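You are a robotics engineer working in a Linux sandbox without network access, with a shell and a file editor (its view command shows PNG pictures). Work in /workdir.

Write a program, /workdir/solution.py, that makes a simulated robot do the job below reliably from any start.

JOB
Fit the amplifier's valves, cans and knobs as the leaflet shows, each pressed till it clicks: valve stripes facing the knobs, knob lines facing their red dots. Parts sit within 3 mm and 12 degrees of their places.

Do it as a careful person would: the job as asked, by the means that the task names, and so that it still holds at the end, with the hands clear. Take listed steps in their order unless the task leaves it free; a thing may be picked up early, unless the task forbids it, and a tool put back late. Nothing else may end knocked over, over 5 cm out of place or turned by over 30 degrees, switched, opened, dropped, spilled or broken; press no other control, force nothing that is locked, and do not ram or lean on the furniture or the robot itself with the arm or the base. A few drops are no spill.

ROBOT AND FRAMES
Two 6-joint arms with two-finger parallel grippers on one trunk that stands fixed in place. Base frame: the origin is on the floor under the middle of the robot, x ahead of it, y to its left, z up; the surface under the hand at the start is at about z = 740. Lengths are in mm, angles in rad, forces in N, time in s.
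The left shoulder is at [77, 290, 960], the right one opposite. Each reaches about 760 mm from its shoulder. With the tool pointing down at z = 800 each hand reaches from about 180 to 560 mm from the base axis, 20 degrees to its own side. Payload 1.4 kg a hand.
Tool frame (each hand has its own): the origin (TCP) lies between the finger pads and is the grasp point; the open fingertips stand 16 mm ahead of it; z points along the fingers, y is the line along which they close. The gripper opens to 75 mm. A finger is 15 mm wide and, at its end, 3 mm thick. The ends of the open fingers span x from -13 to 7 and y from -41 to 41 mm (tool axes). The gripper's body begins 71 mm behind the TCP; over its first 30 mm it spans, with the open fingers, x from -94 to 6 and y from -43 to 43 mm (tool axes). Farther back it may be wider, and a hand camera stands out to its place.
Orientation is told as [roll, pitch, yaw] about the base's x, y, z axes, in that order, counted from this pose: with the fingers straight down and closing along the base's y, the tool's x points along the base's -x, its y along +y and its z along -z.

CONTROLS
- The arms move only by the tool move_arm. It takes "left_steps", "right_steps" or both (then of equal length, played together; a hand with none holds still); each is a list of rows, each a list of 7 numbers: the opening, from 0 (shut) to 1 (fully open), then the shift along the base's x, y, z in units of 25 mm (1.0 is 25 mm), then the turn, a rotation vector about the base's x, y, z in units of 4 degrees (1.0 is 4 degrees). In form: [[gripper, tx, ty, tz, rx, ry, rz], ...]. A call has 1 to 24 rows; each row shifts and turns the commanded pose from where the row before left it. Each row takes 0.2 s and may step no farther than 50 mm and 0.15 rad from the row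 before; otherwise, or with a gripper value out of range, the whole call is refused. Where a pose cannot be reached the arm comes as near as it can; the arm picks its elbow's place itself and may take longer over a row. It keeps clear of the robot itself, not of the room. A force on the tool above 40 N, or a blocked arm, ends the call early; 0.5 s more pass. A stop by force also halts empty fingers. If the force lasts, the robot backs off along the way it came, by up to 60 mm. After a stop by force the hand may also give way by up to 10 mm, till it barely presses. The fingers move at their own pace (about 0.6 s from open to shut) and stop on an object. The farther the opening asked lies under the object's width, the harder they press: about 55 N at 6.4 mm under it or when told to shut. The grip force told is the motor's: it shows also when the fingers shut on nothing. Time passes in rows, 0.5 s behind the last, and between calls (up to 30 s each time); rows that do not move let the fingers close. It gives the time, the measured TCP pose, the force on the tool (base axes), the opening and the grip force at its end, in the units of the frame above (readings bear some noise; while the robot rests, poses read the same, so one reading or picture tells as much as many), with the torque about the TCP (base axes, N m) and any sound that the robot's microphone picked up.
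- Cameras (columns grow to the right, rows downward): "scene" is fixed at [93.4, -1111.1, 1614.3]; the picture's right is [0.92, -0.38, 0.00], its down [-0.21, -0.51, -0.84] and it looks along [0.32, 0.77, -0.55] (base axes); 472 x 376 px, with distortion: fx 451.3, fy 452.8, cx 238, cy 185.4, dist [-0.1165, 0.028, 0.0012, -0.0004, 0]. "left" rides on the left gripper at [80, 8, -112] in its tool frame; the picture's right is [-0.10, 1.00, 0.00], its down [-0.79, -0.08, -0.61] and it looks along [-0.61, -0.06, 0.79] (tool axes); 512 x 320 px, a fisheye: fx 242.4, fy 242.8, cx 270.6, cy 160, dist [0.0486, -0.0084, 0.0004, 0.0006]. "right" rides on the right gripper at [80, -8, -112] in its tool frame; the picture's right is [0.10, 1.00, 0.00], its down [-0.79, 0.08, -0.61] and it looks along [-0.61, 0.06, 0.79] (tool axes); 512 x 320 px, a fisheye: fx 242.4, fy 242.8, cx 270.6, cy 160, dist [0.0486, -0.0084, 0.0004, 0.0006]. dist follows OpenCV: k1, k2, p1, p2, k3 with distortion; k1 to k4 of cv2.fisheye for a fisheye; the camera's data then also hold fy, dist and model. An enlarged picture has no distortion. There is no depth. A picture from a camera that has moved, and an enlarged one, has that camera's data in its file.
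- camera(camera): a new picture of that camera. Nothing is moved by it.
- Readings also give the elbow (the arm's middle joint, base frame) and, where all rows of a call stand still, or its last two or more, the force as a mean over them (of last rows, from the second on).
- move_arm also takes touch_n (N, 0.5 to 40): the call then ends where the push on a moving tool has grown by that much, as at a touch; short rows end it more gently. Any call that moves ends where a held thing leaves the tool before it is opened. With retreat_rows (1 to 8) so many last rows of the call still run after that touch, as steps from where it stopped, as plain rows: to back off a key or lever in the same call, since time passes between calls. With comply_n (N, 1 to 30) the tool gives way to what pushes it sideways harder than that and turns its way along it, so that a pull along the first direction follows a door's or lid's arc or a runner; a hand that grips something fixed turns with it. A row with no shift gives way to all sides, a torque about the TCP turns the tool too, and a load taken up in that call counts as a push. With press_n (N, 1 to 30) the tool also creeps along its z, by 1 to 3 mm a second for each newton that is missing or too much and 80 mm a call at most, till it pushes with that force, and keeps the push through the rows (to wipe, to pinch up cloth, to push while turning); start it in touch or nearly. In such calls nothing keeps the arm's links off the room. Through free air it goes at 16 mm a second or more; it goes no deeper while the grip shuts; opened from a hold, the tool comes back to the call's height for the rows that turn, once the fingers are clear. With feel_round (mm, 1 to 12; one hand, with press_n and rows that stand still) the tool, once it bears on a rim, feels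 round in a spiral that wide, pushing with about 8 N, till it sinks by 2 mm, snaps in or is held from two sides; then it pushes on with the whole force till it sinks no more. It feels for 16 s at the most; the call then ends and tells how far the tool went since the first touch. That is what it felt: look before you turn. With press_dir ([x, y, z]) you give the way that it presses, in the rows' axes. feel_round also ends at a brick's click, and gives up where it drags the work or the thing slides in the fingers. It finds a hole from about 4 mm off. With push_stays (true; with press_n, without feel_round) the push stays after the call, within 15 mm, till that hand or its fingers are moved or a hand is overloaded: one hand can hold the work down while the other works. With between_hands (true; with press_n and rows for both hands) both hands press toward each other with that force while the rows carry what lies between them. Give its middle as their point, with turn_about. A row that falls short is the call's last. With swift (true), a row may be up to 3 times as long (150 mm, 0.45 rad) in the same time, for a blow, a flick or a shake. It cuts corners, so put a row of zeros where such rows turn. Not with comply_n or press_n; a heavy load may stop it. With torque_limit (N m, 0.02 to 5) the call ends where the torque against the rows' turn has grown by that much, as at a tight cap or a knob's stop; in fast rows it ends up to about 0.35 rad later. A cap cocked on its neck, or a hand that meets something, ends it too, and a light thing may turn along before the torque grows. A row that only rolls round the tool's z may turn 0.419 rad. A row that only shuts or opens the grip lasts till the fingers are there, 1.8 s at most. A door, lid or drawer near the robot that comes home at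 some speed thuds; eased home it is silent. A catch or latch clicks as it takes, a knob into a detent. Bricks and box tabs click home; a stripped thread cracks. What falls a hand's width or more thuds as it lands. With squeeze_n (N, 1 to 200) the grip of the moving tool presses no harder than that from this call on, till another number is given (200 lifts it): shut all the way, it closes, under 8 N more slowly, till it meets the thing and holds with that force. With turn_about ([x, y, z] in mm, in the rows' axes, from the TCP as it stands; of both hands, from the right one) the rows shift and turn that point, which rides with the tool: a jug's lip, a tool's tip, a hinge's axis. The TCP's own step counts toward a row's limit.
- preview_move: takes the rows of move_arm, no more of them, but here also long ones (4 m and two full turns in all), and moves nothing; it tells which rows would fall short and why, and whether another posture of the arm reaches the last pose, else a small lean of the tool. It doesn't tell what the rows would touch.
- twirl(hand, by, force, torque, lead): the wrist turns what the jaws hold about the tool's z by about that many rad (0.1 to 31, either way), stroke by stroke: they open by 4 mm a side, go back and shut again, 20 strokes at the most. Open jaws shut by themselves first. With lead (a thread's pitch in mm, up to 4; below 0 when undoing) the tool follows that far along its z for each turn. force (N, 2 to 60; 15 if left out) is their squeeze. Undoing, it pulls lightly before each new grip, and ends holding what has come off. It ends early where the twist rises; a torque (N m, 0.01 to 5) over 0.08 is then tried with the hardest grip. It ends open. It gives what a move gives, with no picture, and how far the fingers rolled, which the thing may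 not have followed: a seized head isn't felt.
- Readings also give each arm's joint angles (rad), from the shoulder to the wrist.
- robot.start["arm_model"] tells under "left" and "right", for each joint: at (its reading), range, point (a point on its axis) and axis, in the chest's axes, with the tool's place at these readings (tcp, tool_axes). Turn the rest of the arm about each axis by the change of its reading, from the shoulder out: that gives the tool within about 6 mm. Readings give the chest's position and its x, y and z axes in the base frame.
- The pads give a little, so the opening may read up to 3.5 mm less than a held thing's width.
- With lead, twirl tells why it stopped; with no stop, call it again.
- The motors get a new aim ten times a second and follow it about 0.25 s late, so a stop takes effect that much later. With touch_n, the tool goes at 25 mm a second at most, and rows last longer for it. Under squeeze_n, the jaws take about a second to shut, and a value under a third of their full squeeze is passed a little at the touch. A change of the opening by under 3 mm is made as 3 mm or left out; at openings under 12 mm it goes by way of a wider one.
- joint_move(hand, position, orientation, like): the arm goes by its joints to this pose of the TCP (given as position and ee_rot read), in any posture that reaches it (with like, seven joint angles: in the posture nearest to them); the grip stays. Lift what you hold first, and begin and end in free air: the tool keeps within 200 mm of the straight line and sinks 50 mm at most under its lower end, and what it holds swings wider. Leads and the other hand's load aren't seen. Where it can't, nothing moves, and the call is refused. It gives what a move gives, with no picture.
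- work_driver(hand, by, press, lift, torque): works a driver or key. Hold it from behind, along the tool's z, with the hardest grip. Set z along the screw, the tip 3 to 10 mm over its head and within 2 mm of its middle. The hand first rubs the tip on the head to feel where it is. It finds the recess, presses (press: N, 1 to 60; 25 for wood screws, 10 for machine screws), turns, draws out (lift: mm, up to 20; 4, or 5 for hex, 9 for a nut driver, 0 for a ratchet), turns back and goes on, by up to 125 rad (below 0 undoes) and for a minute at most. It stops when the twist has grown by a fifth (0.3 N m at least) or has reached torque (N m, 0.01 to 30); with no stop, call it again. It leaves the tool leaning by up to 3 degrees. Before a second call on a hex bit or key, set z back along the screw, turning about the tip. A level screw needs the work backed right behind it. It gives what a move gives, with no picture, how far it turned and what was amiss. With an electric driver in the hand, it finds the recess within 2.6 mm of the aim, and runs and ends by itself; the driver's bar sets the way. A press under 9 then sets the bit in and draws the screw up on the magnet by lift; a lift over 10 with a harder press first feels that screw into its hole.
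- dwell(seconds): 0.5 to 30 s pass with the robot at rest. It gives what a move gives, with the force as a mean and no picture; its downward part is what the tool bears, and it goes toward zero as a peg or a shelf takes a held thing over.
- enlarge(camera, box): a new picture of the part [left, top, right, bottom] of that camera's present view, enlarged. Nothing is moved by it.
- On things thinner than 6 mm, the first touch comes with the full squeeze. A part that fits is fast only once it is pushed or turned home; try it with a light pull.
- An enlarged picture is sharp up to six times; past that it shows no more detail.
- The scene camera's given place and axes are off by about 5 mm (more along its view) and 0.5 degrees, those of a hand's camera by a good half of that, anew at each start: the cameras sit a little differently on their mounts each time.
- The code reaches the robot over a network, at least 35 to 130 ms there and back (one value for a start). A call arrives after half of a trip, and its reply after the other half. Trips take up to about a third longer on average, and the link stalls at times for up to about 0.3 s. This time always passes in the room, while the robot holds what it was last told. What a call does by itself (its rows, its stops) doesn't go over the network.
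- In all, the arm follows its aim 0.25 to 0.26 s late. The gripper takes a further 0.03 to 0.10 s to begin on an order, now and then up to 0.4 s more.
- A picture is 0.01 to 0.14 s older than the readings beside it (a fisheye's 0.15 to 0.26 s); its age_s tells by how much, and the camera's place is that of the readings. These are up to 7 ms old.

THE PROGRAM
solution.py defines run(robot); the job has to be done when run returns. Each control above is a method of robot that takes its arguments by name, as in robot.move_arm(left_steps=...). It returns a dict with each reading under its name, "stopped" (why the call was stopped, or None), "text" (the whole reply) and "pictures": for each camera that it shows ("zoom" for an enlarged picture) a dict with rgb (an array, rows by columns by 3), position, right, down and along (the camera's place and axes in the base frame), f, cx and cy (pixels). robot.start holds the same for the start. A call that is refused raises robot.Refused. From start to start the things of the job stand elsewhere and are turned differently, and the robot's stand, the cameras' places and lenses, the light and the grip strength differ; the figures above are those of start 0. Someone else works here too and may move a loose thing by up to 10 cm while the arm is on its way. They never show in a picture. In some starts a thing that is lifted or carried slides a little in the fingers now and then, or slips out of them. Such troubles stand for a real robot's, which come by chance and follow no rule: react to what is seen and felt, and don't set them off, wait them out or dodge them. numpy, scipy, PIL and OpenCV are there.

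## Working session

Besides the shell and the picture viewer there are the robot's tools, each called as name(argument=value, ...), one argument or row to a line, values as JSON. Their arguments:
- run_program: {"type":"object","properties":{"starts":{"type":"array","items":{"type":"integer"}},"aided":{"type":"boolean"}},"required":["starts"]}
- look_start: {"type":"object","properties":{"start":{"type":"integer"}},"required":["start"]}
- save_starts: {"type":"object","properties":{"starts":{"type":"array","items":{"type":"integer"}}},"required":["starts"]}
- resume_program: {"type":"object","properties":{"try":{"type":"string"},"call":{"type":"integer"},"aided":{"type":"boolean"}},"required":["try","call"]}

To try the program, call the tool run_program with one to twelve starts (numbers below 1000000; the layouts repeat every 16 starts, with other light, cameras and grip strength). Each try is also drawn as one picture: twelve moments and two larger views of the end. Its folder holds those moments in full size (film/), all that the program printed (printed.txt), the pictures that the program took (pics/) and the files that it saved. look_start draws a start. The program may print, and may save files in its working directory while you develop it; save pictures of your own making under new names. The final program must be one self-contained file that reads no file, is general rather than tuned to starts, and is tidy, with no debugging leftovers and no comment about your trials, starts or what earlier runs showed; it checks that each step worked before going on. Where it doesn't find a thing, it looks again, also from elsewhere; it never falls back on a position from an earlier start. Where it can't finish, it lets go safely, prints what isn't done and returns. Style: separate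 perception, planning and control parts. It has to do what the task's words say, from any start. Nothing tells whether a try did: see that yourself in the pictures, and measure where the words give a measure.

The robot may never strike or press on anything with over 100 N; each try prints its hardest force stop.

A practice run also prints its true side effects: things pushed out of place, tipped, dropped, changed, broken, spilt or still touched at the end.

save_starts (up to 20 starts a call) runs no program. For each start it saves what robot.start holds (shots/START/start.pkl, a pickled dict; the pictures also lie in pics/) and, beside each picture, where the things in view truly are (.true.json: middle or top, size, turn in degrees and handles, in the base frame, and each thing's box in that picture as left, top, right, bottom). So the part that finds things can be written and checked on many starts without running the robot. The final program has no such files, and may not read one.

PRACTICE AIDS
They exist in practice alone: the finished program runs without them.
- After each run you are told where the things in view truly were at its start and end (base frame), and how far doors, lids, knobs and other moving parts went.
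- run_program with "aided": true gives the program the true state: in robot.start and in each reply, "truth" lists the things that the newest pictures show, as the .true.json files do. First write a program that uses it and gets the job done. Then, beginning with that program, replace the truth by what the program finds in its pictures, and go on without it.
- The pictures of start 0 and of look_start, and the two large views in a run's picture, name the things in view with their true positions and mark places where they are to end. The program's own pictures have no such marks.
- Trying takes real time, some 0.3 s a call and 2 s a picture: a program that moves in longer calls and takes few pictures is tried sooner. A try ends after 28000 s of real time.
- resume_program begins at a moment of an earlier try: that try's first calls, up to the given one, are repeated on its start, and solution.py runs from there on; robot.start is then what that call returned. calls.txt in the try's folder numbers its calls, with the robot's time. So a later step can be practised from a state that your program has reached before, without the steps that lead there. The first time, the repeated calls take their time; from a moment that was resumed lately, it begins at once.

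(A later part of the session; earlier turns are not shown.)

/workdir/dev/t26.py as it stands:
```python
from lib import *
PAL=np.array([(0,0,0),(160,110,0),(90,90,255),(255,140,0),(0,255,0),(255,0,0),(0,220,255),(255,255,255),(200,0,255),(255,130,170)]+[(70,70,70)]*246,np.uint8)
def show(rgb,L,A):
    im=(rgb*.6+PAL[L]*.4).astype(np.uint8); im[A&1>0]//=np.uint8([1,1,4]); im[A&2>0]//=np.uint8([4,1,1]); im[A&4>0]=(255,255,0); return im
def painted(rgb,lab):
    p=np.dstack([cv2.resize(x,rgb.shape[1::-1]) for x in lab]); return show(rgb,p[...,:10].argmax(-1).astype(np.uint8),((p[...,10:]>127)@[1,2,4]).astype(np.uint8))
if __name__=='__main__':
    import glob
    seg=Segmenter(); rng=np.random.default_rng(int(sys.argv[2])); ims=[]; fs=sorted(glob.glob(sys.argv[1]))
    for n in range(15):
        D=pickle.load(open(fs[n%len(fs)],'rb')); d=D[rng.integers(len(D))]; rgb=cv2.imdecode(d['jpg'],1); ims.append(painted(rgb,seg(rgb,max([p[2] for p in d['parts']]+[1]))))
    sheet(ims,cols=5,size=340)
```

```bash
cd /workdir; cat src/g_job.py
```

```text
class Rig:
    """Moves the arms through the scene and looks at it. At most one part is held at a time."""

    def __init__(self, robot):
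        self.scene = Scene()
        self.calibration = self.scene.calibration
        self.arms = Arms(robot, self.calibration)
        self.rng = np.random.default_rng(0)
        self.holder = self.part = self.grasp = None

    def hold(self, hand, part, grasp):
        self.holder, self.part, self.grasp = hand, part, grasp

    def held(self):
        """The held part, at the pose that the readings give."""
        self.part.pose = self.arms.tool(self.holder) @ inverse(self.grasp)
        return self.part

    def carried(self, hand):
        balls = hand_balls(hand, self.arms.width(hand))
        return np.vstack([balls, part_balls(self.part.kind, inverse(self.grasp))]) if hand == self.holder else balls

    def arm(self, hand, tools=()):
        """Balls that cover an arm where it is and at the tool poses."""
        q = [self.arms.joints(hand)] + [self.calibration.joints(hand, T)[0] for T in tools]
        centres, radii = arm_balls(self.calibration, hand, np.array(q), self.carried(hand))
        return centres.reshape(-1, 3), np.tile(radii, len(q))

    def body(self, hand, opening=None):
        """Balls that cover an arm without what it holds."""
        return arm_balls(self.calibration, hand, self.arms.joints(hand), hand_balls(hand, self.arms.width(hand)))

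    def room(self, hand, other_tools=()):
        return Room(self.calibration, hand, self.scene.obstacles(), self.arm(OTHER[hand], other_tools))

    def rooms_alone(self, without=None):
        """Each arm's room with the other arm out of the way."""
        return {hand: Room(self.calibration, hand, self.scene.obstacles(without)) for hand in HANDS}

    def go(self, hand, q):
        path = plan_trip(self.room(hand), self.arms.joints(hand), q, self.carried(hand), self.rng)
        if not path and OTHER[hand] != self.holder and self.park(OTHER[hand]):
            path = plan_trip(self.room(hand), self.arms.joints(hand), q, self.carried(hand), self.rng)
        if not path:
            raise Trouble(f"the {hand} arm finds no clear way")
        self.arms.follow(hand, path, rest=2)

    def go_to(self, hand, tool):
        q, margin = self.calibration.joints(hand, tool)
        if margin < 0.01:
            raise Trouble(f"the {hand} arm cannot reach its goal")
        self.go(hand, q)

    def park(self, hand):
        """Takes an arm out of the way; tells whether it had to move."""
        q = self.calibration.joints(hand, pose(turn(2, 0.5 * SIDE[hand]) @ TOOL_DOWN, (250, 400 * SIDE[hand], 960)))[0]
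        if joint_travel(q, self.arms.joints(hand)) < 30:
            return False
        path = plan_trip(self.room(hand), self.arms.joints(hand), q, self.carried(hand), self.rng)
        if not path:
            raise Trouble(f"the {hand} arm finds no way to its resting place")
        self.arms.follow(hand, path)
        return True

    def make_way(self, hand, tools):
        """Parks the other arm if it is near where this one is going."""
        centres, radii = self.arm(hand, tools)
        count = len(radii) // (len(tools) + 1)
        if ball_gap(centres[count:], radii[count:], *self.arm(OTHER[hand])) < 60:
            self.park(OTHER[hand])

    def escape(self, hand):
        """Draws a hand out from among things."""
        room, carried = self.room(hand), self.carried(hand)
        for _ in range(2):
            if room.clearance(self.arms.joints(hand)[None], carried)[0] < 10:
                tool = plan_escape(room, self.arms.tool(hand), carried)
                if tool is not None:
                    self.arms.slide(hand, tool, 8)

    def look(self, hand, target, radius, search=False):
        view = self.arms.look(hand, target, radius)
        view.balls = tuple(np.concatenate([own[:SEEN_BALLS], other]) for own, other in zip(self.body(hand), self.body(OTHER[hand])))
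        view.labels = self.scene.segmenter(view.rgb, view.scale(target))
        view.on_plate = self.scene.fix_on_plate(view, search)
        return view

    def move_to_view(self, hand, target, distances, earlier, worth=None, other_tools=(), flattest=25):
        """Takes a camera to a new view of the target; tells whether there was one."""
        solids, balls = self.scene.solids(), self.body(OTHER[hand])
        worth = worth or (lambda eyes: 4 * clear_share(eyes, target + 80 * CIRCLE[::30] + 20 * UP, solids, balls))
        q = plan_view(self.room(hand, other_tools), self.arms.joints(hand), self.carried(hand),
                      target, distances, earlier, worth, self.rng, flattest)
        if q is not None:
            self.go(hand, q)
        return q is not None

    def move_to_part(self, hand, part, earlier, other_tools=(), mark=2.0, flattest=15):
        """Takes a camera to a new view of a part."""
        solids, balls = self.scene.solids(part), self.body(OTHER[hand])
        if len(other_tools):
            q = self.calibration.joints(OTHER[hand], other_tools[0])[0]
            balls = arm_balls(self.calibration, OTHER[hand], q, hand_balls(OTHER[hand], self.arms.width(OTHER[hand])))
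        return self.move_to_view(hand, part.middle, (150, 330), earlier,
                                 lambda eyes: sight_worth(part, eyes, solids, balls, mark), other_tools, flattest)

    def find_amplifier(self, hand, count):
        """Views of the amplifier's plate, which also calibrate the arm."""
        views, placed = [], 0
        self.park(OTHER[hand])
        for attempt in range(count + 8):
            if placed or (self.calibration.places and attempt == 0):
                target, radius, distances = self.calibration.amplifier[:3, 3], 150, (200, 300)
            else:
                target, radius, distances = np.array([470, 0, PLATE_Z]) + 100 * CIRCLE[attempt * 137 % 360] * (attempt > 1), 210, (260, 330)
            if self.move_to_view(hand, target, distances, views, flattest=40 if placed else 55):
                views.append(self.look(hand, target, radius, search=True))
                placed += views[-1].on_plate
            if placed == count:
                return views
        raise Trouble("the amplifier is not to be seen")

    def scan(self, hand, views):
        """Adds views until all of a hand's side of the table has been seen."""
        mine = []
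        for _ in range(12):
            target, seen = self.scene.least_seen(views, SIDE[hand])
            if seen > 2.2:
                break
            if self.move_to_view(hand, target, (260, 400), mine[-3:], flattest=35):
                mine.append(self.look(hand, target, 210))
                views.append(mine[-1])
        for side in (-1, 1) * (self.scene.leaflet is None):
            target = np.array([780, 130 * side + 60 * SIDE[hand], 860])
            if self.move_to_view(hand, target, (380, 520), [], flattest=15):
                views.append(self.look(hand, target, 330))

    def survey(self):
        """Looks over the whole table."""
        views = []
        for hand in HANDS:
            views += self.find_amplifier(hand, 2 if self.scene.explored else 6)
            self.scan(hand, views)
        for view in views:
            if not view.on_plate:
                view.move_to(self.calibration.camera(view))
            view.slack = 1.5
        self.scene.map(views)


class Fitter(Rig):
    """The skills of the job, each of which checks that it worked."""

    def __init__(self, robot):
        super().__init__(robot)
        self.shunned = []   # tool poses of picks that came to nothing

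    def examine(self, part, hand):
        """Looks closely at a loose part and at what is round it."""
        views, middle = [], part.middle
        self.make_way(hand, [pose(TOOL_DOWN, middle * [0.7, 1, 1] + 120 * UP)])
        for _ in range(3):
            if self.move_to_part(hand, part, views):
                views.append(self.look(hand, middle, 105))
        self.scene.revise_near(views, middle)
        if part not in self.scene.loose:
            raise Trouble(f"a {part.kind.name} is not where it was")
        return views

    def choose(self, kind):
        """The part of a kind to fit next, its place, and the hand that should pick it."""
        if not self.scene.loose_parts(kind):
            self.survey()
        parts, places = self.scene.loose_parts(kind)[:3], self.scene.open_places(kind)
        if not parts:
            raise Trouble(f"no {kind.name} is to be seen")
        picks = {}
        for part, place in itertools.product(parts, places):
            rooms = self.rooms_alone(part)
            values = grasp_values(rooms, kind, self.scene.home(kind, place))
            picks[part, place] = min((plan_pick(rooms[hand], part, values[hand], self.shunned) for hand in HANDS),
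                                     key=lambda pick: pick.cost)

        def total(choice):
            rest = [pick.cost for (part, place), pick in picks.items() if part is not choice[0] and place != choice[1]]
            return 1.01 * min(picks[choice].cost, 50) + min(rest + [40])

        part, place = min(picks, key=total)
        return part, place, picks[part, place].hand or HANDS[int(part.middle[1] < 0)]

    def pick_up(self, part, place, hand):
        views, kind = self.examine(part, hand), part.kind
        rooms = self.rooms_alone(part)
        values = grasp_values(rooms, kind, self.scene.home(kind, place))
        pick = plan_pick(rooms[hand], part, values[hand], self.shunned)
        if pick.hand is None:
            raise Trouble(f"the {hand} hand cannot get at a {kind.name}")
        self.make_way(hand, pick.way)
        self.arms.set_opening(hand, pick.opening)
        self.go_to(hand, pick.way[0])
        way = self.sight_in(hand, part, views, pick.way)
        self.shunned.append(way[-1])
        for tool in way[1:]:
            self.arms.slide(hand, tool, 8 if len(way) == 2 else 5)
            self.arms.settle(hand, tool, 0.9, tries=5)
        if np.linalg.norm(apply(self.arms.tool(hand), PAD) - apply(way[-1], PAD)) > 4:
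            raise Trouble(f"the {hand} hand is held up on its way to a {kind.name}")
        self.scene.loose.remove(part)
        part.may_have_rolled(10 if part.lying else 2)
        self.grip(hand, part, pick.grasp)
        self.arms.slide(hand, shifted(self.arms.tool(hand), 30 * UP), 8, rest=2)
        self.check_grip()
        self.shunned.pop()

    def sight_in(self, hand, part, views, way):
        """The way to a part, corrected by a last look from where it begins."""
        view = self.look(hand, part.middle, 0.5 * part.kind.top + 35)
        solids = self.scene.solids(part)
        for earlier in views:
            earlier.slack = max(earlier.slack, 1.2)
        view.slack = 0.2
        T = fit_outlines(outlines_of(part.kind), part.pose, views + [view], solids, near_pose(part.kind, part.pose, 3, 0.03))
        score, sight = agreement(part.kind, T[None], [view], solids)
        pad = apply(way[-1], PAD)
        shift = apply(T @ inverse(part.pose), pad) - pad
        if sight[0] > 0.25 and score[0] < 0.5 or np.linalg.norm(shift) > 5:
            raise Trouble(f"a {part.kind.name} has moved")
        part.pose = shifted(part.pose, shift)
        return shifted(way, shift)

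    def grip(self, hand, part, grasp):
        self.arms.shut(hand)
        self.hold(hand, part, grasp)
        self.check_grip()

    def gripping(self, hand, kind):
        return 0.6 * kind.width_at(kind.top - 6) < self.arms.width(hand) < kind.width + 4

    def check_grip(self):
        if not self.gripping(self.holder, self.part.kind):
            raise Trouble(f"the {self.holder} hand has no proper hold of a {self.part.kind.name}")

    def look_at_held(self, hand):
        part = self.held()
        return self.look(hand, part.middle, 0.5 * part.kind.top + 60)

    def measure_held(self, views, play):
        """Learns from views how the held part sits in the fingers."""
        part, tool, solids = self.held(), self.arms.tool(self.holder), self.scene.solids()
        T, score, sight = fit_held(part.kind, part.pose, tool, views, solids, play)
        if sight > 0.2 and score < 0.6 and play < 12:
            T, score, sight = fit_held(part.kind, part.pose, tool, views, solids, 14)
        if sight > 0.2 and score < 0.45:
            raise Trouble(f"the {part.kind.name} does not sit in the {self.holder} hand as it should")
        part.pose = T
        read_mark(part, views, solids)
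        self.grasp = inverse(part.pose) @ tool

    def inspect(self):
        """Finds out how the held part sits and where its mark is."""
        hand = self.holder
        views = [self.look_at_held(hand)]
        self.measure_held(views, 6)
        for _ in range(3):
            if self.part.oriented(16):
                break
            q = plan_showing(self.rooms_alone()[hand], self.arms.joints(hand), self.part, self.grasp, self.rng)
            if q is not None:
                self.make_way(hand, [self.calibration.tool(hand, q)])
                self.go(hand, q)
            views = [self.look_at_held(hand)]
            if self.move_to_part(OTHER[hand], self.held(), [], mark=12, flattest=-20):
                views.append(self.look_at_held(OTHER[hand]))
                views[-1].slack = 2.0
            self.measure_held(views, 4)

    def homes(self, place):
        """The poses at which the held part would be home."""
        home = self.scene.home(self.part.kind, place)
        return home @ pose(turn(2, np.arange(0, 360, 10 if self.part.kind.facing is None else 360) * DEG))

    def bring_home(self, place):
        """Fits the held part, after passing it between the hands until one can."""
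        kind, rooms = self.part.kind, self.rooms_alone()
        values = grasp_values(rooms, kind, self.scene.home(kind, place))
        for _ in range(6):
            self.inspect()
            homes = self.homes(place)
            costs = fit_costs(rooms[self.holder], kind, homes[0], inverse(homes[0]) @ homes @ self.grasp)
            direct = costs.min() if self.part.oriented(16) else np.inf
            meeting = Meeting(np.inf)
            if direct > HANDOVER_COST + 1:
                meeting = plan_meeting(rooms, kind, self.holder, self.grasp,
                                       expected_values(self.part, values[OTHER[self.holder]]), self.rng)
            if np.isfinite(direct) and direct <= meeting.cost:
                return self.fit(place, homes[np.argmin(costs)])
            if not np.isfinite(meeting.cost):
                break
            self.hand_over(meeting)
        self.put_down()
        raise Trouble(f"no hand could take the {kind.name} to its place")

    def hand_over(self, meeting):
        giver, taker, part, kind = self.holder, OTHER[self.holder], self.part, self.part.kind
        self.make_way(giver, [self.calibration.tool(giver, meeting.giver)])
        self.go(giver, meeting.giver)
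        self.arms.set_opening(taker, open_width(kind))
        views = [self.look_at_held(giver)]
        if self.move_to_part(taker, self.held(), views, mark=0, flattest=-20):
            views.append(self.look_at_held(taker))
        self.go_to(taker, backed_off(self.held().pose @ meeting.grasp, 60))
        views.append(self.look_at_held(taker))
        for view in views:
            view.slack = 3.0 if view.hand == giver else 1.0
        views[-1].slack = 0.2
        planned, solids = self.held().pose, self.scene.solids()
        T, score, _ = fit_held(kind, planned, self.arms.tool(giver), views, solids, 5)
        tool = T @ meeting.grasp
        if score < 0.5 or np.linalg.norm(apply(tool, PAD) - apply(planned @ meeting.grasp, PAD)) > 7:
            raise Trouble(f"the {kind.name} has slid in the {giver} hand")
        for step in (backed_off(tool, 30), tool):
            self.arms.slide(taker, step, 8)
            self.arms.settle(taker, step, 1.0, tries=4)
        grasp = centred(inverse(T) @ self.arms.tool(taker))
        self.arms.shut(taker)
        if not self.gripping(taker, kind):
            self.arms.set_opening(taker, open_width(kind))
            self.arms.slide(taker, backed_off(tool, 60))
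            raise Trouble(f"the {taker} hand missed the {kind.name}")
        self.arms.set_opening(giver, open_width(kind))
        self.hold(taker, part, grasp)
        part.may_have_rolled(2)
        self.arms.slide(giver, backed_off(self.arms.tool(giver), 60), 10)
        self.check_grip()

    def above(self, home, height):
        return shifted(home, height * UP) @ self.grasp

    def height(self):
        return self.held().pose[2, 3] - PLATE_Z

    def fit(self, place, home):
        """Lines the held part up over its place with both cameras, lets it in and presses it home."""
        hand, helper, kind = self.holder, OTHER[self.holder], self.part.kind
        low, high = kind.rim + 2, kind.hover + 8
        way = [self.above(home, low), self.above(home, 0), self.above(home, high), backed_off(self.above(home, 0), 45)]
        self.make_way(hand, way)
        self.go_to(hand, self.above(home, high))
        watchers = [hand]
        if self.move_to_part(helper, Part(kind, shifted(home, low * UP), self.part.odds), [self.look_at_held(hand)], way):
            watchers.append(helper)
        self.align(watchers, place, home, 5)
        for miss in SEARCH:
            aim = nudged(home, miss)
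            self.hover(aim, low)
            self.align(watchers, place, home, 2)
            self.hover(aim, low)
            if self.let_in(aim):
                break
        else:
            self.hover(home, high)
            raise Trouble(f"the {kind.name} does not go into its place")
        self.press()
        self.scene.fitted.append((kind, place))
        self.let_go(open_width(kind) - 4)

    def align(self, watchers, place, home, play):
        """Measures the held part against the plate."""
        views = [self.look_at_held(hand) for hand in watchers]
        if not any(view.on_plate for view in views):
            raise Trouble("the amplifier is not where it was")
        self.measure_held(views, play)
        if not np.isfinite(fit_costs(self.rooms_alone()[self.holder], self.part.kind, home, self.grasp[None])[0]):
            raise Trouble(f"the {self.part.kind.name} cannot be fitted as it is held")

    def hover(self, home, height):
        tool = self.above(home, height)
        self.arms.slide(self.holder, tool, 8)
        self.arms.settle(self.holder, tool, 0.45, apply(inverse(self.grasp), -self.part.kind.rim / 2 * UP), (1, 1, 0.4))

    def let_in(self, home):
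        """Lowers the held part gently; tells whether it went in."""
        for height, stuck in ((self.part.kind.rim - 7, self.part.kind.rim - 2.5), (1, 5.5)):
            self.arms.slide(self.holder, self.above(home, height), 3, rest=1)
            if self.height() > stuck:
                self.arms.slide(self.holder, self.above(home, self.part.kind.rim + 5), 5)
                return False
        return True

    def press(self):
        """Presses the held part down, harder each time, until it clicks."""
        for force in PRESSES:
            self.arms.push(self.holder, -force * UP)
            if self.arms.clicked():
                return
        raise Trouble(f"the {self.part.kind.name} does not click")

    def let_go(self, opening):
        hand = self.holder
        self.arms.set_opening(hand, opening)
        self.hold(None, None, None)
        self.arms.slide(hand, backed_off(self.arms.tool(hand), 45), 10)

    def put_down(self):
        """Sets the held part down on a free piece of the table."""
        hand, part = self.holder, self.part
        tool = plan_rest(self.rooms_alone()[hand], part.kind, self.grasp, self.rng)
        if tool is None:
            raise Trouble(f"there is nowhere to set the {part.kind.name} down")
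        self.make_way(hand, [tool, shifted(tool, 30 * UP)])
        self.go_to(hand, shifted(tool, 30 * UP))
        self.arms.slide(hand, tool, 5)
        self.arms.settle(hand, tool, 1.0, tries=3)
        self.scene.loose.append(Part(part.kind, self.held().pose))
        self.let_go(open_width(part.kind))

    def recover(self):
        """Gets both hands clear after trouble, keeping hold of a part if one is still held."""
        self.arms.wait()
        if self.holder and not self.gripping(self.holder, self.part.kind):
            hand, kind = self.holder, self.part.kind
            fallen = self.held().middle * [1, 1, 0] + 765 * UP
            self.scene.loose.append(Part(kind, pose(p=fallen - kind.middle)))
            self.hold(None, None, None)
            self.arms.set_opening(hand, max(open_width(kind), self.arms.width(hand) + 8))
        for hand in sorted(HANDS, key=lambda hand: hand == self.holder):
            self.escape(hand)

    def fit_next(self, kind):
        """Fits one more part of a kind, trying again after trouble."""
        place, trouble, count = None, None, len(self.scene.fitted)
        for _ in range(ATTEMPTS):
            try:
                if trouble:
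                    self.recover()
                if len(self.scene.fitted) > count:
                    return
                if not self.holder:
                    part, place, hand = self.choose(kind)
                    self.pick_up(part, place, hand)
                return self.bring_home(place)
            except Trouble as error:
                trouble = error
                print(f"Trying again: {trouble}.")
        raise trouble

    def finish(self):
        """Leaves nothing in the hands and takes them clear."""
        for _ in range(3):
            try:
                self.recover()
                if self.holder:
                    self.put_down()
                for hand in HANDS:
                    self.park(hand)
                return
            except Trouble as trouble:
                print(f"While clearing the hands: {trouble}.")


SEEN_BALLS = 70
ATTEMPTS = 8
PRESSES = (20, 30, 37, 37)
SEARCH = np.array([(0, 0, 0), (0, 0, 0), (1.3, 0, 0), (-1.3, 0, 0), (0, 1.3, 0), (0, -1.3, 0), (0, 0, 10), (0, 0, -10)]) \
    @ np.array([(1, 0, 0, 0, 0, 0), (0, 1, 0, 0, 0, 0), (0, 0, 0, 0, 0, DEG)])


def run(robot):
    fitter = Fitter(robot)
    try:
        fitter.survey()
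        for kind in KINDS:
            for _ in kind.places:
                fitter.fit_next(kind)
    except Trouble as trouble:
        print(f"Stopping: {trouble}.")
    fitter.finish()
    missing = [kind.name for kind in KINDS for _ in fitter.scene.open_places(kind)]
    print("Not fitted: " + ", ".join(missing) + "." if missing else "All parts are fitted and have clicked home.")
```

```bash
cd /workdir; cat dev/net.py; cat dev/render.py; cat dev/rv.py; cat dev/lib.py; cat dev/ed.py; ls -la train | head -40; du -sh runs train; df -h . | tail -1
```

```text
import os; os.environ['OMP_NUM_THREADS']=os.environ['OPENBLAS_NUM_THREADS']='1'
import numpy as np, cv2, pickle, glob, sys, time
from scipy.linalg.blas import sgemm
cv2.setNumThreads(1); F=np.float32
# (kernel, in, out)
SH=[(3,12,24),(3,24,24),(1,96,32),(3,32,32),(1,128,32),(3,32,32),(1,128,32),(3,32,32),(3,32,32),(3,32,32),(3,32,24),(3,24,24),(1,24,13)]
def init(rng):
    P=[]
    for i,(k,c,o) in enumerate(SH): P+=[(rng.normal(size=(k*k*c,o))*np.sqrt(1/(k*k*c))*(.2 if i==12 else 1)).astype(F),np.zeros(o,F),np.ones(o,F)]
    P[-2][:]=[2,0,0]+[-2]*7+[-3,-3,-5]; return P
def fold(x): *B,H,W,C=x.shape; return x.reshape(-1,H//2,2,W//2,2,C).transpose(0,1,3,2,4,5).reshape(*B,H//2,W//2,4*C)
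def unfold(x): B,H,W,C=x.shape; return x.reshape(B,H,W,2,2,C//4).transpose(0,1,3,2,4,5).reshape(B,2*H,2*W,C//4)
def up(x): return np.array([cv2.resize(a,None,fx=2,fy=2,interpolation=cv2.INTER_LINEAR) for a in x])
def upT(g): return np.array([cv2.sepFilter2D(a,-1,F([.25,.75,.75,.25]),F([.25,.75,.75,.25]),anchor=(1,1),borderType=cv2.BORDER_REPLICATE)[::2,::2] for a in g])
def padflat(x):
    H,W,C=x.shape; p=np.zeros((H+3,W+2,C),F); p[1:H+1,1:W+1]=x; return p.reshape(-1,C)
def conv3(p,H,W,w):
    n=H*(W+2); o=None
    for t in range(9):
        s=(t//3)*(W+2)+t%3; o=sgemm(1.,w[t].T,p[s:s+n].T) if o is None else sgemm(1.,w[t].T,p[s:s+n].T,1.,o,overwrite_c=1)
    return o.T.reshape(H,W+2,-1)[:,:W]
def csum(x): x=x.reshape(-1,x.shape[-1]*x.shape[-2]); return np.ones(len(x),F)@x
def cmean(x): return csum(x).reshape(x.shape[-2:]).sum(0)/F(x.size//x.shape[-1])
def cdot(a,b): s=a.shape; return np.einsum('ij,ij->j',a.reshape(-1,s[-1]*s[-2]),b.reshape(-1,s[-1]*s[-2])).reshape(s[-2:]).sum(0)/F(a.size//s[-1])
def row(v,x): return np.ascontiguousarray(np.broadcast_to(v.astype(F),x.shape[-2:]))
def fwd(P,x,tape):
    def L(i,x):
        k,c,o=SH[i]; B,H,W,_=x.shape; w,beta,gam=P[3*i:3*i+3]
        if k==3: p=[padflat(a) for a in x]; z=np.array([conv3(a,H,W,w.reshape(9,c,o)) for a in p])
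        else: p=x.reshape(-1,c); z=(p@w).reshape(B,H,W,o)
        if i==12: tape[i]=(p,); return z+beta
        m=cmean(z); z-=row(m,z); v=cdot(z,z); s=1/np.sqrt(v+F(1e-4)); y=z*row(s*gam,z); y+=row(beta,z); np.maximum(y,0,out=y); tape[i]=(p,z,y,s,m,v); return y
    a=L(0,fold(x)); a=a+L(1,a); b=L(2,fold(a)); b=b+L(3,b); c=L(4,fold(b)); c=c+L(5,c); d=L(6,fold(c)); d=d+L(7,d); d=d+L(8,d)
    c=c+up(d); c=c+L(9,c); b=L(10,b+up(c)); a=a+up(b); a=a+L(11,a); return L(12,a)
def bwd(P,tape,g):
    G=[p*0 for p in P]
    def B(i,g,need=True):
        k,c,o=SH[i]; p=tape[i][0]; Bn,H,W,_=g.shape; w,beta,gam=P[3*i:3*i+3]; n=F(Bn*H*W)
        if i==12: G[3*i+1]=cmean(g)*n
        else:
            _,z,y,s,_,_=tape[i]; g=g*(y>0); m=cmean(g); d=cdot(g,z)*s; G[3*i+1]=m*n; G[3*i+2]=d*n; g-=row(m,g); z*=row(d*s,g); g-=z; g*=row(s*gam,g)
        if k==1: g2=g.reshape(-1,o); G[3*i]=p.T@g2; return (g2@w.T).reshape(Bn,H,W,c)
        Gw=G[3*i].reshape(9,c,o); wT=np.ascontiguousarray(w.reshape(9,c,o)[::-1].transpose(0,2,1)); out=[]; n=H*(W+2)
        for a,pp in zip(g,p):
            q=padflat(a); g2=q[W+3:W+3+n]
            for t in range(9): s=(t//3)*(W+2)+t%3; Gw[t]+=pp[s:s+n].T@g2
            if need: out.append(conv3(q,H,W,wT))
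        return np.array(out)
    a=B(12,g); a=a+B(11,a); b=B(10,upT(a)); c=upT(b); c=c+B(9,c); d=upT(c); d=d+B(8,d); d=d+B(7,d)
    c=c+unfold(B(6,d)); c=c+B(5,c); b=b+unfold(B(4,c)); b=b+B(3,b); a=a+unfold(B(2,b)); a=a+B(1,a); B(0,a,False); return G
def folded(P,S):
    Q=[]
    for i in range(13):
        w,b,g=P[3*i:3*i+3]
        if i<12: m,v=S[i][0],S[i][1]-S[i][0]**2; k=g/np.sqrt(v+1e-4); w,b=w*k,b-m*k
        Q+=[w.astype(F),b.astype(F)]
    return Q
MIX=F([[.4,3,1.5],[.4,-3,1.5],[.4,0,-3]])
def prep(rgb): return (np.log(rgb+F(12))-F(4.5))@MIX
def probs(y):
    e=np.exp(y[...,:10]-y[...,:10].max(-1,keepdims=True)); return np.concatenate([e/e.sum(-1,keepdims=True),1/(1+np.exp(-np.clip(y[...,10:],-30,30)))],-1)
N=160; EYE=np.zeros((256,10),F); EYE[:10]=np.eye(10)
def crops(d,rng,n,at=None):
    rgb=cv2.imdecode(d['jpg'],1); lab=cv2.imdecode(d['lab'],1); out=[]
    for _ in range(n):
        if d['parts'] and rng.random()<.62:
            w=np.array([min(p[2],2.5)*(1.5 if p[3]>7 else 1) for p in d['parts']]); x,y,s,_=d['parts'][rng.choice(len(w),p=w/w.sum())]; c=np.array([x,y]); jit=40
        else: c=rng.uniform(40,472,2); s=d['scale']; jit=0
        if at is not None: c,s,jit=at[0],at[1],25
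        k=min(np.exp(rng.uniform(np.log(.8),np.log(2.3)))/s,rng.uniform(.9,1.3)); k=max(k,.33); c=np.clip(c+rng.normal(size=2)*jit/k*.7,50/k,511-50/k)
        a=rng.uniform(0,6.283); R=np.array([[np.cos(a),-np.sin(a)],[np.sin(a),np.cos(a)]])@np.diag([rng.choice([-1,1]),1])/k; M=np.c_[R,c-R@[N/2-.5]*1 if False else c-R@np.full(2,N/2-.5)]
        src=cv2.GaussianBlur(rgb,(0,0),.4/k) if k<.75 else rgb
        im=cv2.warpAffine(src,M,(N,N),flags=cv2.INTER_LINEAR|cv2.WARP_INVERSE_MAP,borderMode=cv2.BORDER_REPLICATE).astype(F); l=cv2.warpAffine(lab,M,(N,N),flags=cv2.INTER_NEAREST|cv2.WARP_INVERSE_MAP,borderValue=(255,8,0))
        if rng.random()<.3: im=cv2.GaussianBlur(im,(0,0),rng.uniform(.4,1.1))
        g=im.mean(-1,keepdims=True); im=np.maximum(g+(im-g)*F(np.exp(rng.normal()*.12)),0); im=110*(im/110)**F(np.exp(rng.normal()*.12))*np.exp(rng.normal()*.25+rng.normal(size=3)*[.05,.025,.06]).astype(F)
        if rng.random()<.3: im*=np.exp(cv2.resize(rng.normal(size=(4,4)).astype(F),(N,N),interpolation=cv2.INTER_CUBIC)*.2)[...,None]
        if rng.random()<.4: im+=cv2.GaussianBlur(rng.standard_normal((N,N,3),F),(0,0),rng.uniform(.3,1))*rng.uniform(0,7)
        out.append((np.clip(im,0,255).astype(np.uint8),l,d,(c,s)))
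    return out
def loss(y,l):
    L,A=l[...,0],l[...,1]; half=lambda m:cv2.resize(m,(N//2,N//2),interpolation=cv2.INTER_AREA)
    f=fold(L[...,None]); t=(EYE[f[...,0]]+EYE[f[...,1]]+EYE[f[...,2]]+EYE[f[...,3]])*F(.25); ok=half((L!=255).astype(F))>.99
    part=t[...,3:].sum(-1); w=ok*(F(.8)+F(1.2)*(cv2.dilate(part,np.ones((7,7),np.uint8))>0)+F(2)*(cv2.dilate(t[...,8:].sum(-1),np.ones((5,5),np.uint8))>0)).astype(F)
    ta=half(np.stack([A&1,A>>1&1,A>>2&1],-1).astype(F)); wa=np.stack([w,w,w*(half((A>>3&1).astype(F))==0)*F(3)],-1); p=probs(y)
    g=np.concatenate([(p[...,:10]-t)*w[...,None],(p[...,10:]-ta)*wa],-1)/F(N*N/4)
    return g,np.array([-(w*(t*np.log(p[...,:10]+1e-7)).sum(-1)).mean(),*(wa*(p[...,10:]-ta)**2).mean((0,1))])
def ortho(G):
    X=G/(np.linalg.norm(G)+1e-9)
    for _ in range(5): A=X.T@X; X=3.4445*X+X@(-4.775*A+2.0315*A@A)
    return X
def worker(pipe,seed):
    rng=np.random.default_rng(seed); buf=[]; hard=[]; run=1.
    while True:
        while len(buf)<200:
            if len(hard)>50 and rng.random()<.5: d,at=hard.pop(rng.integers(len(hard))); buf+=crops(d,rng,1,at)
            else: buf+=crops(D[rng.integers(len(D))],rng,3)
        C=[buf.pop(rng.integers(len(buf))) for _ in range(8)]; P=pipe.recv(); tape={}; y=fwd(P,np.array([prep(c[0]) for c in C]),tape); g,ls=zip(*[loss(a,c[1]) for a,c in zip(y,C)])
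        for c,l in zip(C,ls):
            run*=1.002 if l[0]>run else .9995
            if l[0]>run and len(hard)<400: hard.append(c[2:])
        S=[np.array([tape[i][4],tape[i][5]+tape[i][4]**2]) for i in range(12)]; pipe.send((bwd(P,tape,np.array(g,F)),np.mean(ls,0),S))
if __name__=='__main__':
    import multiprocessing as mp
    out,steps,lr=sys.argv[1],int(sys.argv[2]),float(sys.argv[3]); rng=np.random.default_rng(int(time.time())); P=pickle.load(open(sys.argv[4]+'.raw','rb')) if len(sys.argv)>4 else init(rng)
    D=[d for f in sorted(glob.glob('/workdir/train/*.pkl')) for d in pickle.load(open(f,'rb'))]; print(len(D),sum(p.size for p in P),flush=True); pipes=[]
    for k in range(2): a,b=mp.Pipe(); mp.Process(target=worker,args=(b,rng.integers(1e9)),daemon=True).start(); pipes.append(a)
    M=[p*0 for p in P]; V=[p*0 for p in P]; acc=0; t0=time.time(); S=None
    for it in range(1,steps+1):
        for a in pipes: a.send(P)
        R=[a.recv() for a in pipes]; G=[a+b for a,b in zip(R[0][0],R[1][0])]; acc=acc+(R[0][1]+R[1][1])/2; s=[(a+b)/2 for a,b in zip(R[0][2],R[1][2])]; S=s if S is None else [.985*a+.015*b for a,b in zip(S,s)]
        r=lr*max(min(it/100,1,(1-(it+150)/steps)/.75),0); nrm=np.sqrt(sum((g*g).sum() for g in G)); run=nrm if it==1 else .98*run+.02*min(nrm,2*run); k=min(1,1.3*run/nrm)
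        for i,(p,g,m,v) in enumerate(zip(P,G,M,V)):
            g=g*F(k); m*=.92; m+=.08*g
            if p.ndim==2 and i<36: p*=1-r*.03; p-=r*ortho(.92*m+.08*g)
            else: v*=.99; v+=.01*g*g; p-=r*.3*m/(np.sqrt(v/(1-.99**it))+1e-8)
        if it%500==0: print(it,round(time.time()-t0),(acc/500).round(4),flush=True); acc=0; pickle.dump(P,open(out+'.raw','wb')); pickle.dump(folded(P,S),open(out,'wb'))
from label2 import *
CLS={'rectifier valve':3,'power valve':4,'driver valve':5,'screening can':7,'volume knob':8,'tone knob':9}  # 0 other 1 board 2 leaflet 6 glass
def poly(v,P,hull=True):
    c=apply(inverse(v.camera),P); m=np.zeros(tuple(v.size[::-1]),np.uint8)
    if c[:,2].max()<15: return m>0
    if c[:,2].min()<15:
        a,b=P[c[:,2]>=15],P[c[:,2]<15]; za,zb=c[c[:,2]>=15,2],c[c[:,2]<15,2]; t=((za[:,None]-15)/(za[:,None]-zb))[...,None]; P=np.vstack([a,(a[:,None]*(1-t)+b*t).reshape(-1,3)])
    U=np.clip(v.project(P),-8000,8000).astype(np.float32); H=cv2.convexHull(U)[:,0]; lo=np.clip(H.min(0),0,v.size).astype(int); hi=np.clip(H.max(0)+2,0,v.size).astype(int)
    if (hi<=lo).any(): return m>0
    big=np.zeros(tuple((hi-lo)[::-1]*4),np.uint8); cv2.fillConvexPoly(big,np.round(((H-lo+.5)*4-.5)*16).astype(np.int32),255,cv2.LINE_8,4)
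    m[lo[1]:hi[1],lo[0]:hi[0]]=cv2.resize(big,tuple(hi-lo),interpolation=cv2.INTER_AREA); return m>150
def hit_box(o,d,s):
    oo=apply(inverse(s.pose),o); dd=d@s.pose[:3,:3]; dd=np.where(abs(dd)<1e-9,1e-9,dd); a,b=(-np.array(s.half)-oo)/dd,(np.array(s.half)-oo)/dd; return np.minimum(a,b).max(-1)
def hit_turned(o,d,T,prof):
    oo=apply(inverse(T),o); dd=d@T[:3,:3]; t0=-(oo-[0,0,prof[:,1].mean()])@dd.T; ts=t0[:,None]+np.arange(-55,55,1.5); P=oo+dd[:,None]*ts[...,None]
    g=np.maximum(np.hypot(P[...,0],P[...,1])-np.interp(P[...,2],prof[:,1],prof[:,0]),np.maximum(prof[0,1]-P[...,2],P[...,2]-prof[-1,1])); return ts[np.arange(len(ts)),np.argmin(np.maximum(g,0),1)]
def band(m,r):
    k=cv2.getStructuringElement(cv2.MORPH_ELLIPSE,(2*int(r+.5)+1,)*2); return cv2.morphologyEx(m.astype(np.uint8),cv2.MORPH_GRADIENT,k)>0
def corners(s): return apply(s.pose,np.array(list(itertools.product((-1,1),repeat=3)))*s.half)
def render(v,amp,boards,leaf,parts,robot=None):
    """parts: (kind,T,shift,sure,mark) with mark = angle | 'low' | None"""
    sh=tuple(v.size[::-1]); L=np.zeros(sh,np.uint8); Z=np.full(sh,1e4,np.float32); A=np.zeros(sh,np.uint8); ID=np.full(sh,-1); o=v.camera[:3,3]; grid=np.stack(np.meshgrid(np.arange(sh[1]),np.arange(sh[0])),-1)
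    def put(m,z,c,i=-1):
        w=np.zeros(sh,bool); w[m]=z<Z[m]; Z[m]=np.minimum(Z[m],z); L[w]=c; A[w]=0; ID[w]=i; return w
    def far(P): return np.linalg.norm(P-o)
    if leaf is not None:
        P=apply(leaf,np.array([(x,y,z) for x in (-210,210) for y,z in ((-96.5,0),(37.5,265),(96.5,0))])); L[poly(v,P)]=255; m=poly(v,P[[0,1,3,4]]); L[m]=2; L[band(m,6*v.scale(P[[0,1,3,4]].mean(0))+1)]=255
    for b in boards:
        P=apply(b,np.vstack([10*CIRCLE[::3]+(x,y,z) for x in (-55,55) for y in (-90,90) for z in (-18,0)])); m=poly(v,P); put(m,hit_box(o,v.rays(grid[m]),board_solid(b))+6,1); L[band(m,min(2*v.scale(b[:3,3]),8)+.5)]=255
    for s in amplifier_solids(amp)[:3]:
        m=poly(v,corners(s))
        if m.any():
            bd=band(m,min(3*v.scale(s.pose[:3,3]),12))&(L>0); put(m,hit_box(o,v.rays(grid[m]),s)+3,0); L[bd]=255
    for j,(kind,T,s,sure,mark) in sorted(enumerate(parts),key=lambda p:-far(apply(p[1][1],p[1][0].middle))):
        c=apply(T,kind.middle)
        if apply(inverse(v.camera),c)[2]<30 or not v.inside(v.project(c),-60*v.scale(c)): continue
        w=turned(v,s); eye=apply(inverse(T),o); whole=np.zeros(sh,bool); z0=Z.copy()
        if kind.is_valve and not (T[2,2]>.99 and min(abs(T[2,3]-758),abs(T[2,3]-795))<3):
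            m=poly(w,apply(T,lathe(np.array([(10.3,-12.),(10.3,0)])))); L[m&(L>0)]=255
        for n,prof in enumerate(kind.pieces):
            m=poly(w,apply(T,lathe(prof)))
            if m.any():
                st=np.flatnonzero(m.ravel()); sub=st[::3]; z=np.interp(st,sub,hit_turned(o,w.rays(grid.reshape(-1,2)[sub]),T,prof)); whole|=put(m,z,6 if n else CLS[kind.name],j)
        if kind.is_valve and T[2,2]>.99 and abs(T[2,3]-795)<12 and kind is DRIVER and np.linalg.norm(apply(inverse(amp),T[:3,3])[:2]-np.array(DRIVER.places),axis=1).min()<5:
            L[poly(w,apply(pose(p=(*T[:2,3],795)),lathe(np.array([(19,0),(19,9.)]))))&(L==CLS[kind.name])]=255
        me=(ID==j)&(L==CLS[kind.name]); R=kind.pieces[0][0,0]
        if not kind.is_valve and eye[2]>kind.top: A[poly(w,apply(T,kind.pieces[0][-1,0]*CIRCLE+kind.top*UP))&me]|=1
        if eye[2]<0: A[poly(w,apply(T,R*CIRCLE))&me]|=2
        if kind is not CAN:
            if mark is None: A[me]|=8
            elif kind.is_valve:
                h=kind.pieces[0][-1,1]; strip=lambda a,b: apply(T,np.array([(15.4*np.cos(t),15.4*np.sin(t),z) for t in (a,b) for z in (1,h)])); face=lambda a: unit(eye-15*np.array([np.cos(a),np.sin(a),.6]))@(np.cos(a),np.sin(a),0)
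                if mark=='low':
                    for a in np.arange(0,360,10)*DEG:
                        if (T[:3,:3]@(np.cos(a),np.sin(a),0))[2]<.35 and face(a)>-.1: A[poly(w,strip(a-.12,a+.12))]|=8
                elif face(mark)>-.15:
                    m=poly(w,strip(mark-.143,mark+.143)); A[m&(ID==j)]|=4 if face(mark)>.1 else 8
            elif eye[2]>kind.top: A[poly(w,apply(T@pose(turn(2,mark)),np.array([(x,y,18.2) for x in (2,R-.5) for y in (-1.4,1.4)])))&(ID==j)]|=4
        if not sure: bd=band(whole,1.8*v.scale(c)); L[bd]=255; A[whole]|=8
    if v.balls is not None:
        C=apply(inverse(v.camera),v.balls[0]); fr=np.zeros(sh,bool); core=np.zeros(sh,bool)
        for P,c,r in zip(v.balls[0],C,v.balls[1]):
            if c[2]<5 or np.linalg.norm(c)<r+2 or not v.inside(v.project(P),-3*r*v.f/c[2]): continue
            Tt=along_axis(P-o,P); k=np.linalg.norm(c)/np.sqrt(c@c-r*r); m=poly(v,apply(Tt,CIRCLE[::4]*(r*k+1.5+.06*r))); fr|=m&(np.linalg.norm(c)-r-2<Z)
        L[fr&(L>0)]=255
        for P in v.balls[0][:50].reshape(2,25,3).tolist()+v.balls[0][70:120].reshape(2,25,3).tolist():
            P=np.array(P)
            for ids in ([0,2,7,16,19,17,14,11,8,5,3],[17,19,22,20]):
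                Q=P[ids]; m=poly(v,Q); n=unit(np.cross(Q[1]-Q[0],Q[2]-Q[0]) if len(ids)==4 else np.cross(P[16]-P[0],P[14]-P[2])); dd=v.rays(grid[m])@n; t=(Q.mean(0)-o)@n/np.where(abs(dd)<1e-3,1e-3,dd)
                w=np.zeros(sh,bool); w[m]=np.clip(t,np.linalg.norm(Q-o,axis=1).min(),np.linalg.norm(Q-o,axis=1).max())<Z[m]-6; L[w]=0; A[w]=0
    A[L==255]=8
    return L,A
def pack(v,L,A,cs):
    sc=[(*v.project(c),v.scale(c),k) for c,k in cs if v.inside(v.project(c),-5) and apply(inverse(v.camera),c)[2]>30]
    return dict(jpg=cv2.imencode('.jpg',v.rgb,[cv2.IMWRITE_JPEG_QUALITY,94,cv2.IMWRITE_JPEG_SAMPLING_FACTOR,cv2.IMWRITE_JPEG_SAMPLING_FACTOR_444])[1],lab=cv2.imencode('.png',np.dstack([L,A,A*0]))[1],parts=sc,scale=v.f/max(v.camera[2,3]-770,120)*max(-v.camera[2,2],.5))
def do(p):
    D,cal,V,F=load_fit(p); W=F['W']; out=[]
    for i,v in enumerate(V):
        H=F['H'][i]; parts=[]; good=[o['shift'][i][0] for o in F['fit'].values() if i in o['shift'] and o['shift'][i][1]>.45 and o['shift'][i][2]>.4]; med=np.median(good,0) if good else np.zeros(2)
        for k in H:
            if k in F['fit']:
                o=F['fit'][k]; s,val,sh=o['shift'].get(i,(0,0,0)); sure=val>.42 and sh>.25; kind=KN[k[0]]; m=o.get('mark')
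                mark=0. if k[3]<3 or k[3]>177 or kind is CAN else m[0] if m[1]>.18 and m[2]>=2 else 'low' if kind.is_valve and (m[1]<.12 or (o['T'][:3,:3]@turn(2,m[0]))[2,0]<.2) else None
                parts.append((kind,o['T'],s if sure else med,sure,mark))
        pz=lambda k,z:W@pose(turn(2,k[2]*DEG),(*k[1][:2],z))
        L,A=render(turned(v,med),cal.amplifier,[pz(k,758) for k in H if 'board' in k[0]],[pz(k,740) for k in H if 'leaf' in k[0]][0],[(a,b,c-med,d,e) for a,b,c,d,e in parts])
        out.append(pack(v,L,A,[(apply(T,k.middle),CLS[k.name]) for k,T,*_ in parts]))
    pickle.dump(out,open(f"/workdir/train/{p.split('/')[-2]}.pkl",'wb'))
PAL=np.array([(0,0,0),(160,110,0),(90,90,255),(255,140,0),(0,255,0),(255,0,0),(0,220,255),(255,255,255),(200,0,255),(255,130,170)]+[(70,70,70)]*246,np.uint8)
def show(rgb,L,A):
    im=(rgb*.6+PAL[L]*.4).astype(np.uint8); im[A&1>0]//=np.uint8([1,1,4]); im[A&2>0]//=np.uint8([4,1,1]); im[A&4>0]=(255,255,0); return im
if __name__=='__main__':
    from multiprocessing import Pool
    os.makedirs('/workdir/train',exist_ok=True); Pool(2).map(do,sorted(glob.glob(sys.argv[1])),1)
"""python dev/rv.py RUN "idx" [cols size mode]"""
import os; os.environ['OMP_NUM_THREADS']=os.environ['OPENBLAS_NUM_THREADS']='1'
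from lib import *
from t26 import painted
import glob
KN={k.name:k for k in KINDS}; seg=Segmenter(); ZC={'rect':35,'powe':36,'driv':23,'scre':34.5,'volu':9,'tone':9}
def load(run): return pickle.load(open(glob.glob(f'/workdir/runs/{run}/data.pkl')[0],'rb'))
def mk(d,labels=True):
    v=View(dict(rgb=np.ascontiguousarray(cv2.imdecode(d['jpg'],1)[...,::-1]),f=d['f'],cx=d['centre'][0],cy=d['centre'][1]),d['camera']); v.balls=d['balls']; v.hand=d['hand']; v.on_plate=d['on_plate']; v.q,v.lag=d['q'],d['lag']; v.d=d
    if labels: v.labels=seg(v.rgb,d['scale'])
    return v
def wire(v,kind,T,im,col):
    for cloud,label,side in outlines_of(kind):
        if side==0 or label==TOP:
            P,N=hull_points(v,T,cloud,2.5 if side==0 else 1.5)
            for p in v.project(apply(T,P)): cv2.circle(im,tuple(int(a*16) for a in np.clip(p,-999,999)),16,col,-1,cv2.LINE_AA,4)
if __name__=='__main__':
    D=load(sys.argv[1]); idx=list(eval(sys.argv[2])); mode=sys.argv[5] if len(sys.argv)>5 else 'p'; ims=[]
    for i in idx:
        d=D['views'][i]; v=mk(d); g=(255*(v.rgb/255.)**.7).astype(np.uint8); im=painted(g,v.labels) if 'p' in mode else g
        if 'w' in mode:
            if d['held']: wire(v,KN[d['held'][1]],d['held'][3]@inverse(d['held'][2]),im,(255,255,0))
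            for n,T,_ in d['loose']:
                if v.scale(T[:3,3])<6: wire(v,KN[n],T,im,(0,255,0))
        ims.append(im)
    sheet(ims,cols=int(sys.argv[3]) if len(sys.argv)>3 else 4,size=int(sys.argv[4]) if len(sys.argv)>4 else 384,labels=[f"{i} {D['views'][i]['hand'][0]} {D['views'][i]['tag'].split('/')[-1]}" for i in idx])
"""loads src/*.py into one namespace"""
import glob as _g, pickle, sys, time, os, json
for _f in sorted(_g.glob(''+os.environ.get('SRC','/workdir/src')+'/*.py')):
    exec(compile(open(_f).read(),_f,'exec'),globals())
np.set_printoptions(precision=2,suppress=True,linewidth=170)
sys.path.insert(0,'/workdir/dev')
from sheet import sheet
def campose(p):
    R=np.array([p['right'],p['down'],p['along']]).T; u,_,v=np.linalg.svd(R); return pose(u@v,p['position'])
def rtcp(r,h): return pose(Rotation.from_euler('xyz',r[h+'_ee_rot']).as_matrix()@TOOL_DOWN,r[h+'_position'])
def old_q(e):
    h=e['hand']; q=backward(h,campose(e['pic'])@inverse(camera_mount(h)))[0]; return q,backward(h,e['cmd'])[0]-q
def old_cal(L,verbose=False):
    cal=Calibration()
    for e in L:
        if e['tag']!='amp': continue
        h=e['hand']; q,lag=old_q(e); v=View(e['pic'],cal.tool(h,q,lag)@cal.mount(h)); t=time.time(); fix=None; how='t'
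        if len(cal.sightings[h])>=3: fix=track_plate(v,inverse(cal.amplifier)@v.camera,cal.spread(h))
        if fix is None: fix=search_plate(v,cal.spread(h)); how='s'
        if fix is None: print('no fix'); continue
        if not cal.places: cal.new_place(v.camera@inverse(fix.camera))
        d=distance(cal.amplifier@fix.camera,v.camera); cal.add(h,q,lag,fix); t1=time.time(); cal.solve()
        if verbose: print(f"{h[0]}{how} {len(fix.dots)} {d[0]:.1f}mm {d[1]/DEG:.2f}d {t1-t:.1f}+{time.time()-t1:.1f}s",end=' | ')
    return cal
def old_view(cal,e):
    h=e['hand']; q,lag=old_q(e); return View(e['pic'],cal.tool(h,q,lag)@cal.mount(h))
def sub(f,a,b,n=1):
    f='/workdir/src/'+f+'.py'; s=open(f).read(); assert s.count(a)>=1,(f,a); assert n!=1 or s.count(a)==1,('many',f,a); open(f,'w').write(s.replace(a,b))
def between(f,a,b,new):
    f='/workdir/src/'+f+'.py'; s=open(f).read(); i=s.index(a); j=s.index(b,i+1) if b else len(s); open(f,'w').write(s[:i]+new+s[j:])
total 89976
drwxr-xr-x  2 agent agent    4096 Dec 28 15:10 .
drwxr-xr-x 10 agent agent    4096 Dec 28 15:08 ..
-rw-r--r--  1 agent agent 5685386 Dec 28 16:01 016_start32.pkl
-rw-r--r--  1 agent agent 4924846 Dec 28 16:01 016_start33.pkl
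-rw-r--r--  1 agent agent 6180399 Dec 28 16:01 016_start34.pkl
-rw-r--r--  1 agent agent 6178014 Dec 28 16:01 016_start35.pkl
-rw-r--r--  1 agent agent 5298844 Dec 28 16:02 016_start36.pkl
-rw-r--r--  1 agent agent 5532528 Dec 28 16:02 016_start37.pkl
-rw-r--r--  1 agent agent 6392288 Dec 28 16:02 016_start38.pkl
-rw-r--r--  1 agent agent 5086064 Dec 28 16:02 016_start39.pkl
-rw-r--r--  1 agent agent 6178863 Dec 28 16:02 017_start40.pkl
-rw-r--r--  1 agent agent 6406004 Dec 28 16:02 017_start41.pkl
-rw-r--r--  1 agent agent 5731809 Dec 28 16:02 017_start42.pkl
-rw-r--r--  1 agent agent 5673953 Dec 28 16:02 017_start44.pkl
-rw-r--r--  1 agent agent 5478348 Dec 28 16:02 017_start45.pkl
-rw-r--r--  1 agent agent 5110516 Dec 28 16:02 017_start46.pkl
-rw-r--r--  1 agent agent 6313767 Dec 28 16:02 017_start47.pkl
-rw-r--r--  1 agent agent 5923184 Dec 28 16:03 017_start59.pkl
1.1G	runs
88M	train
/dev/vda        252G  2.6G   79G   4% /
```

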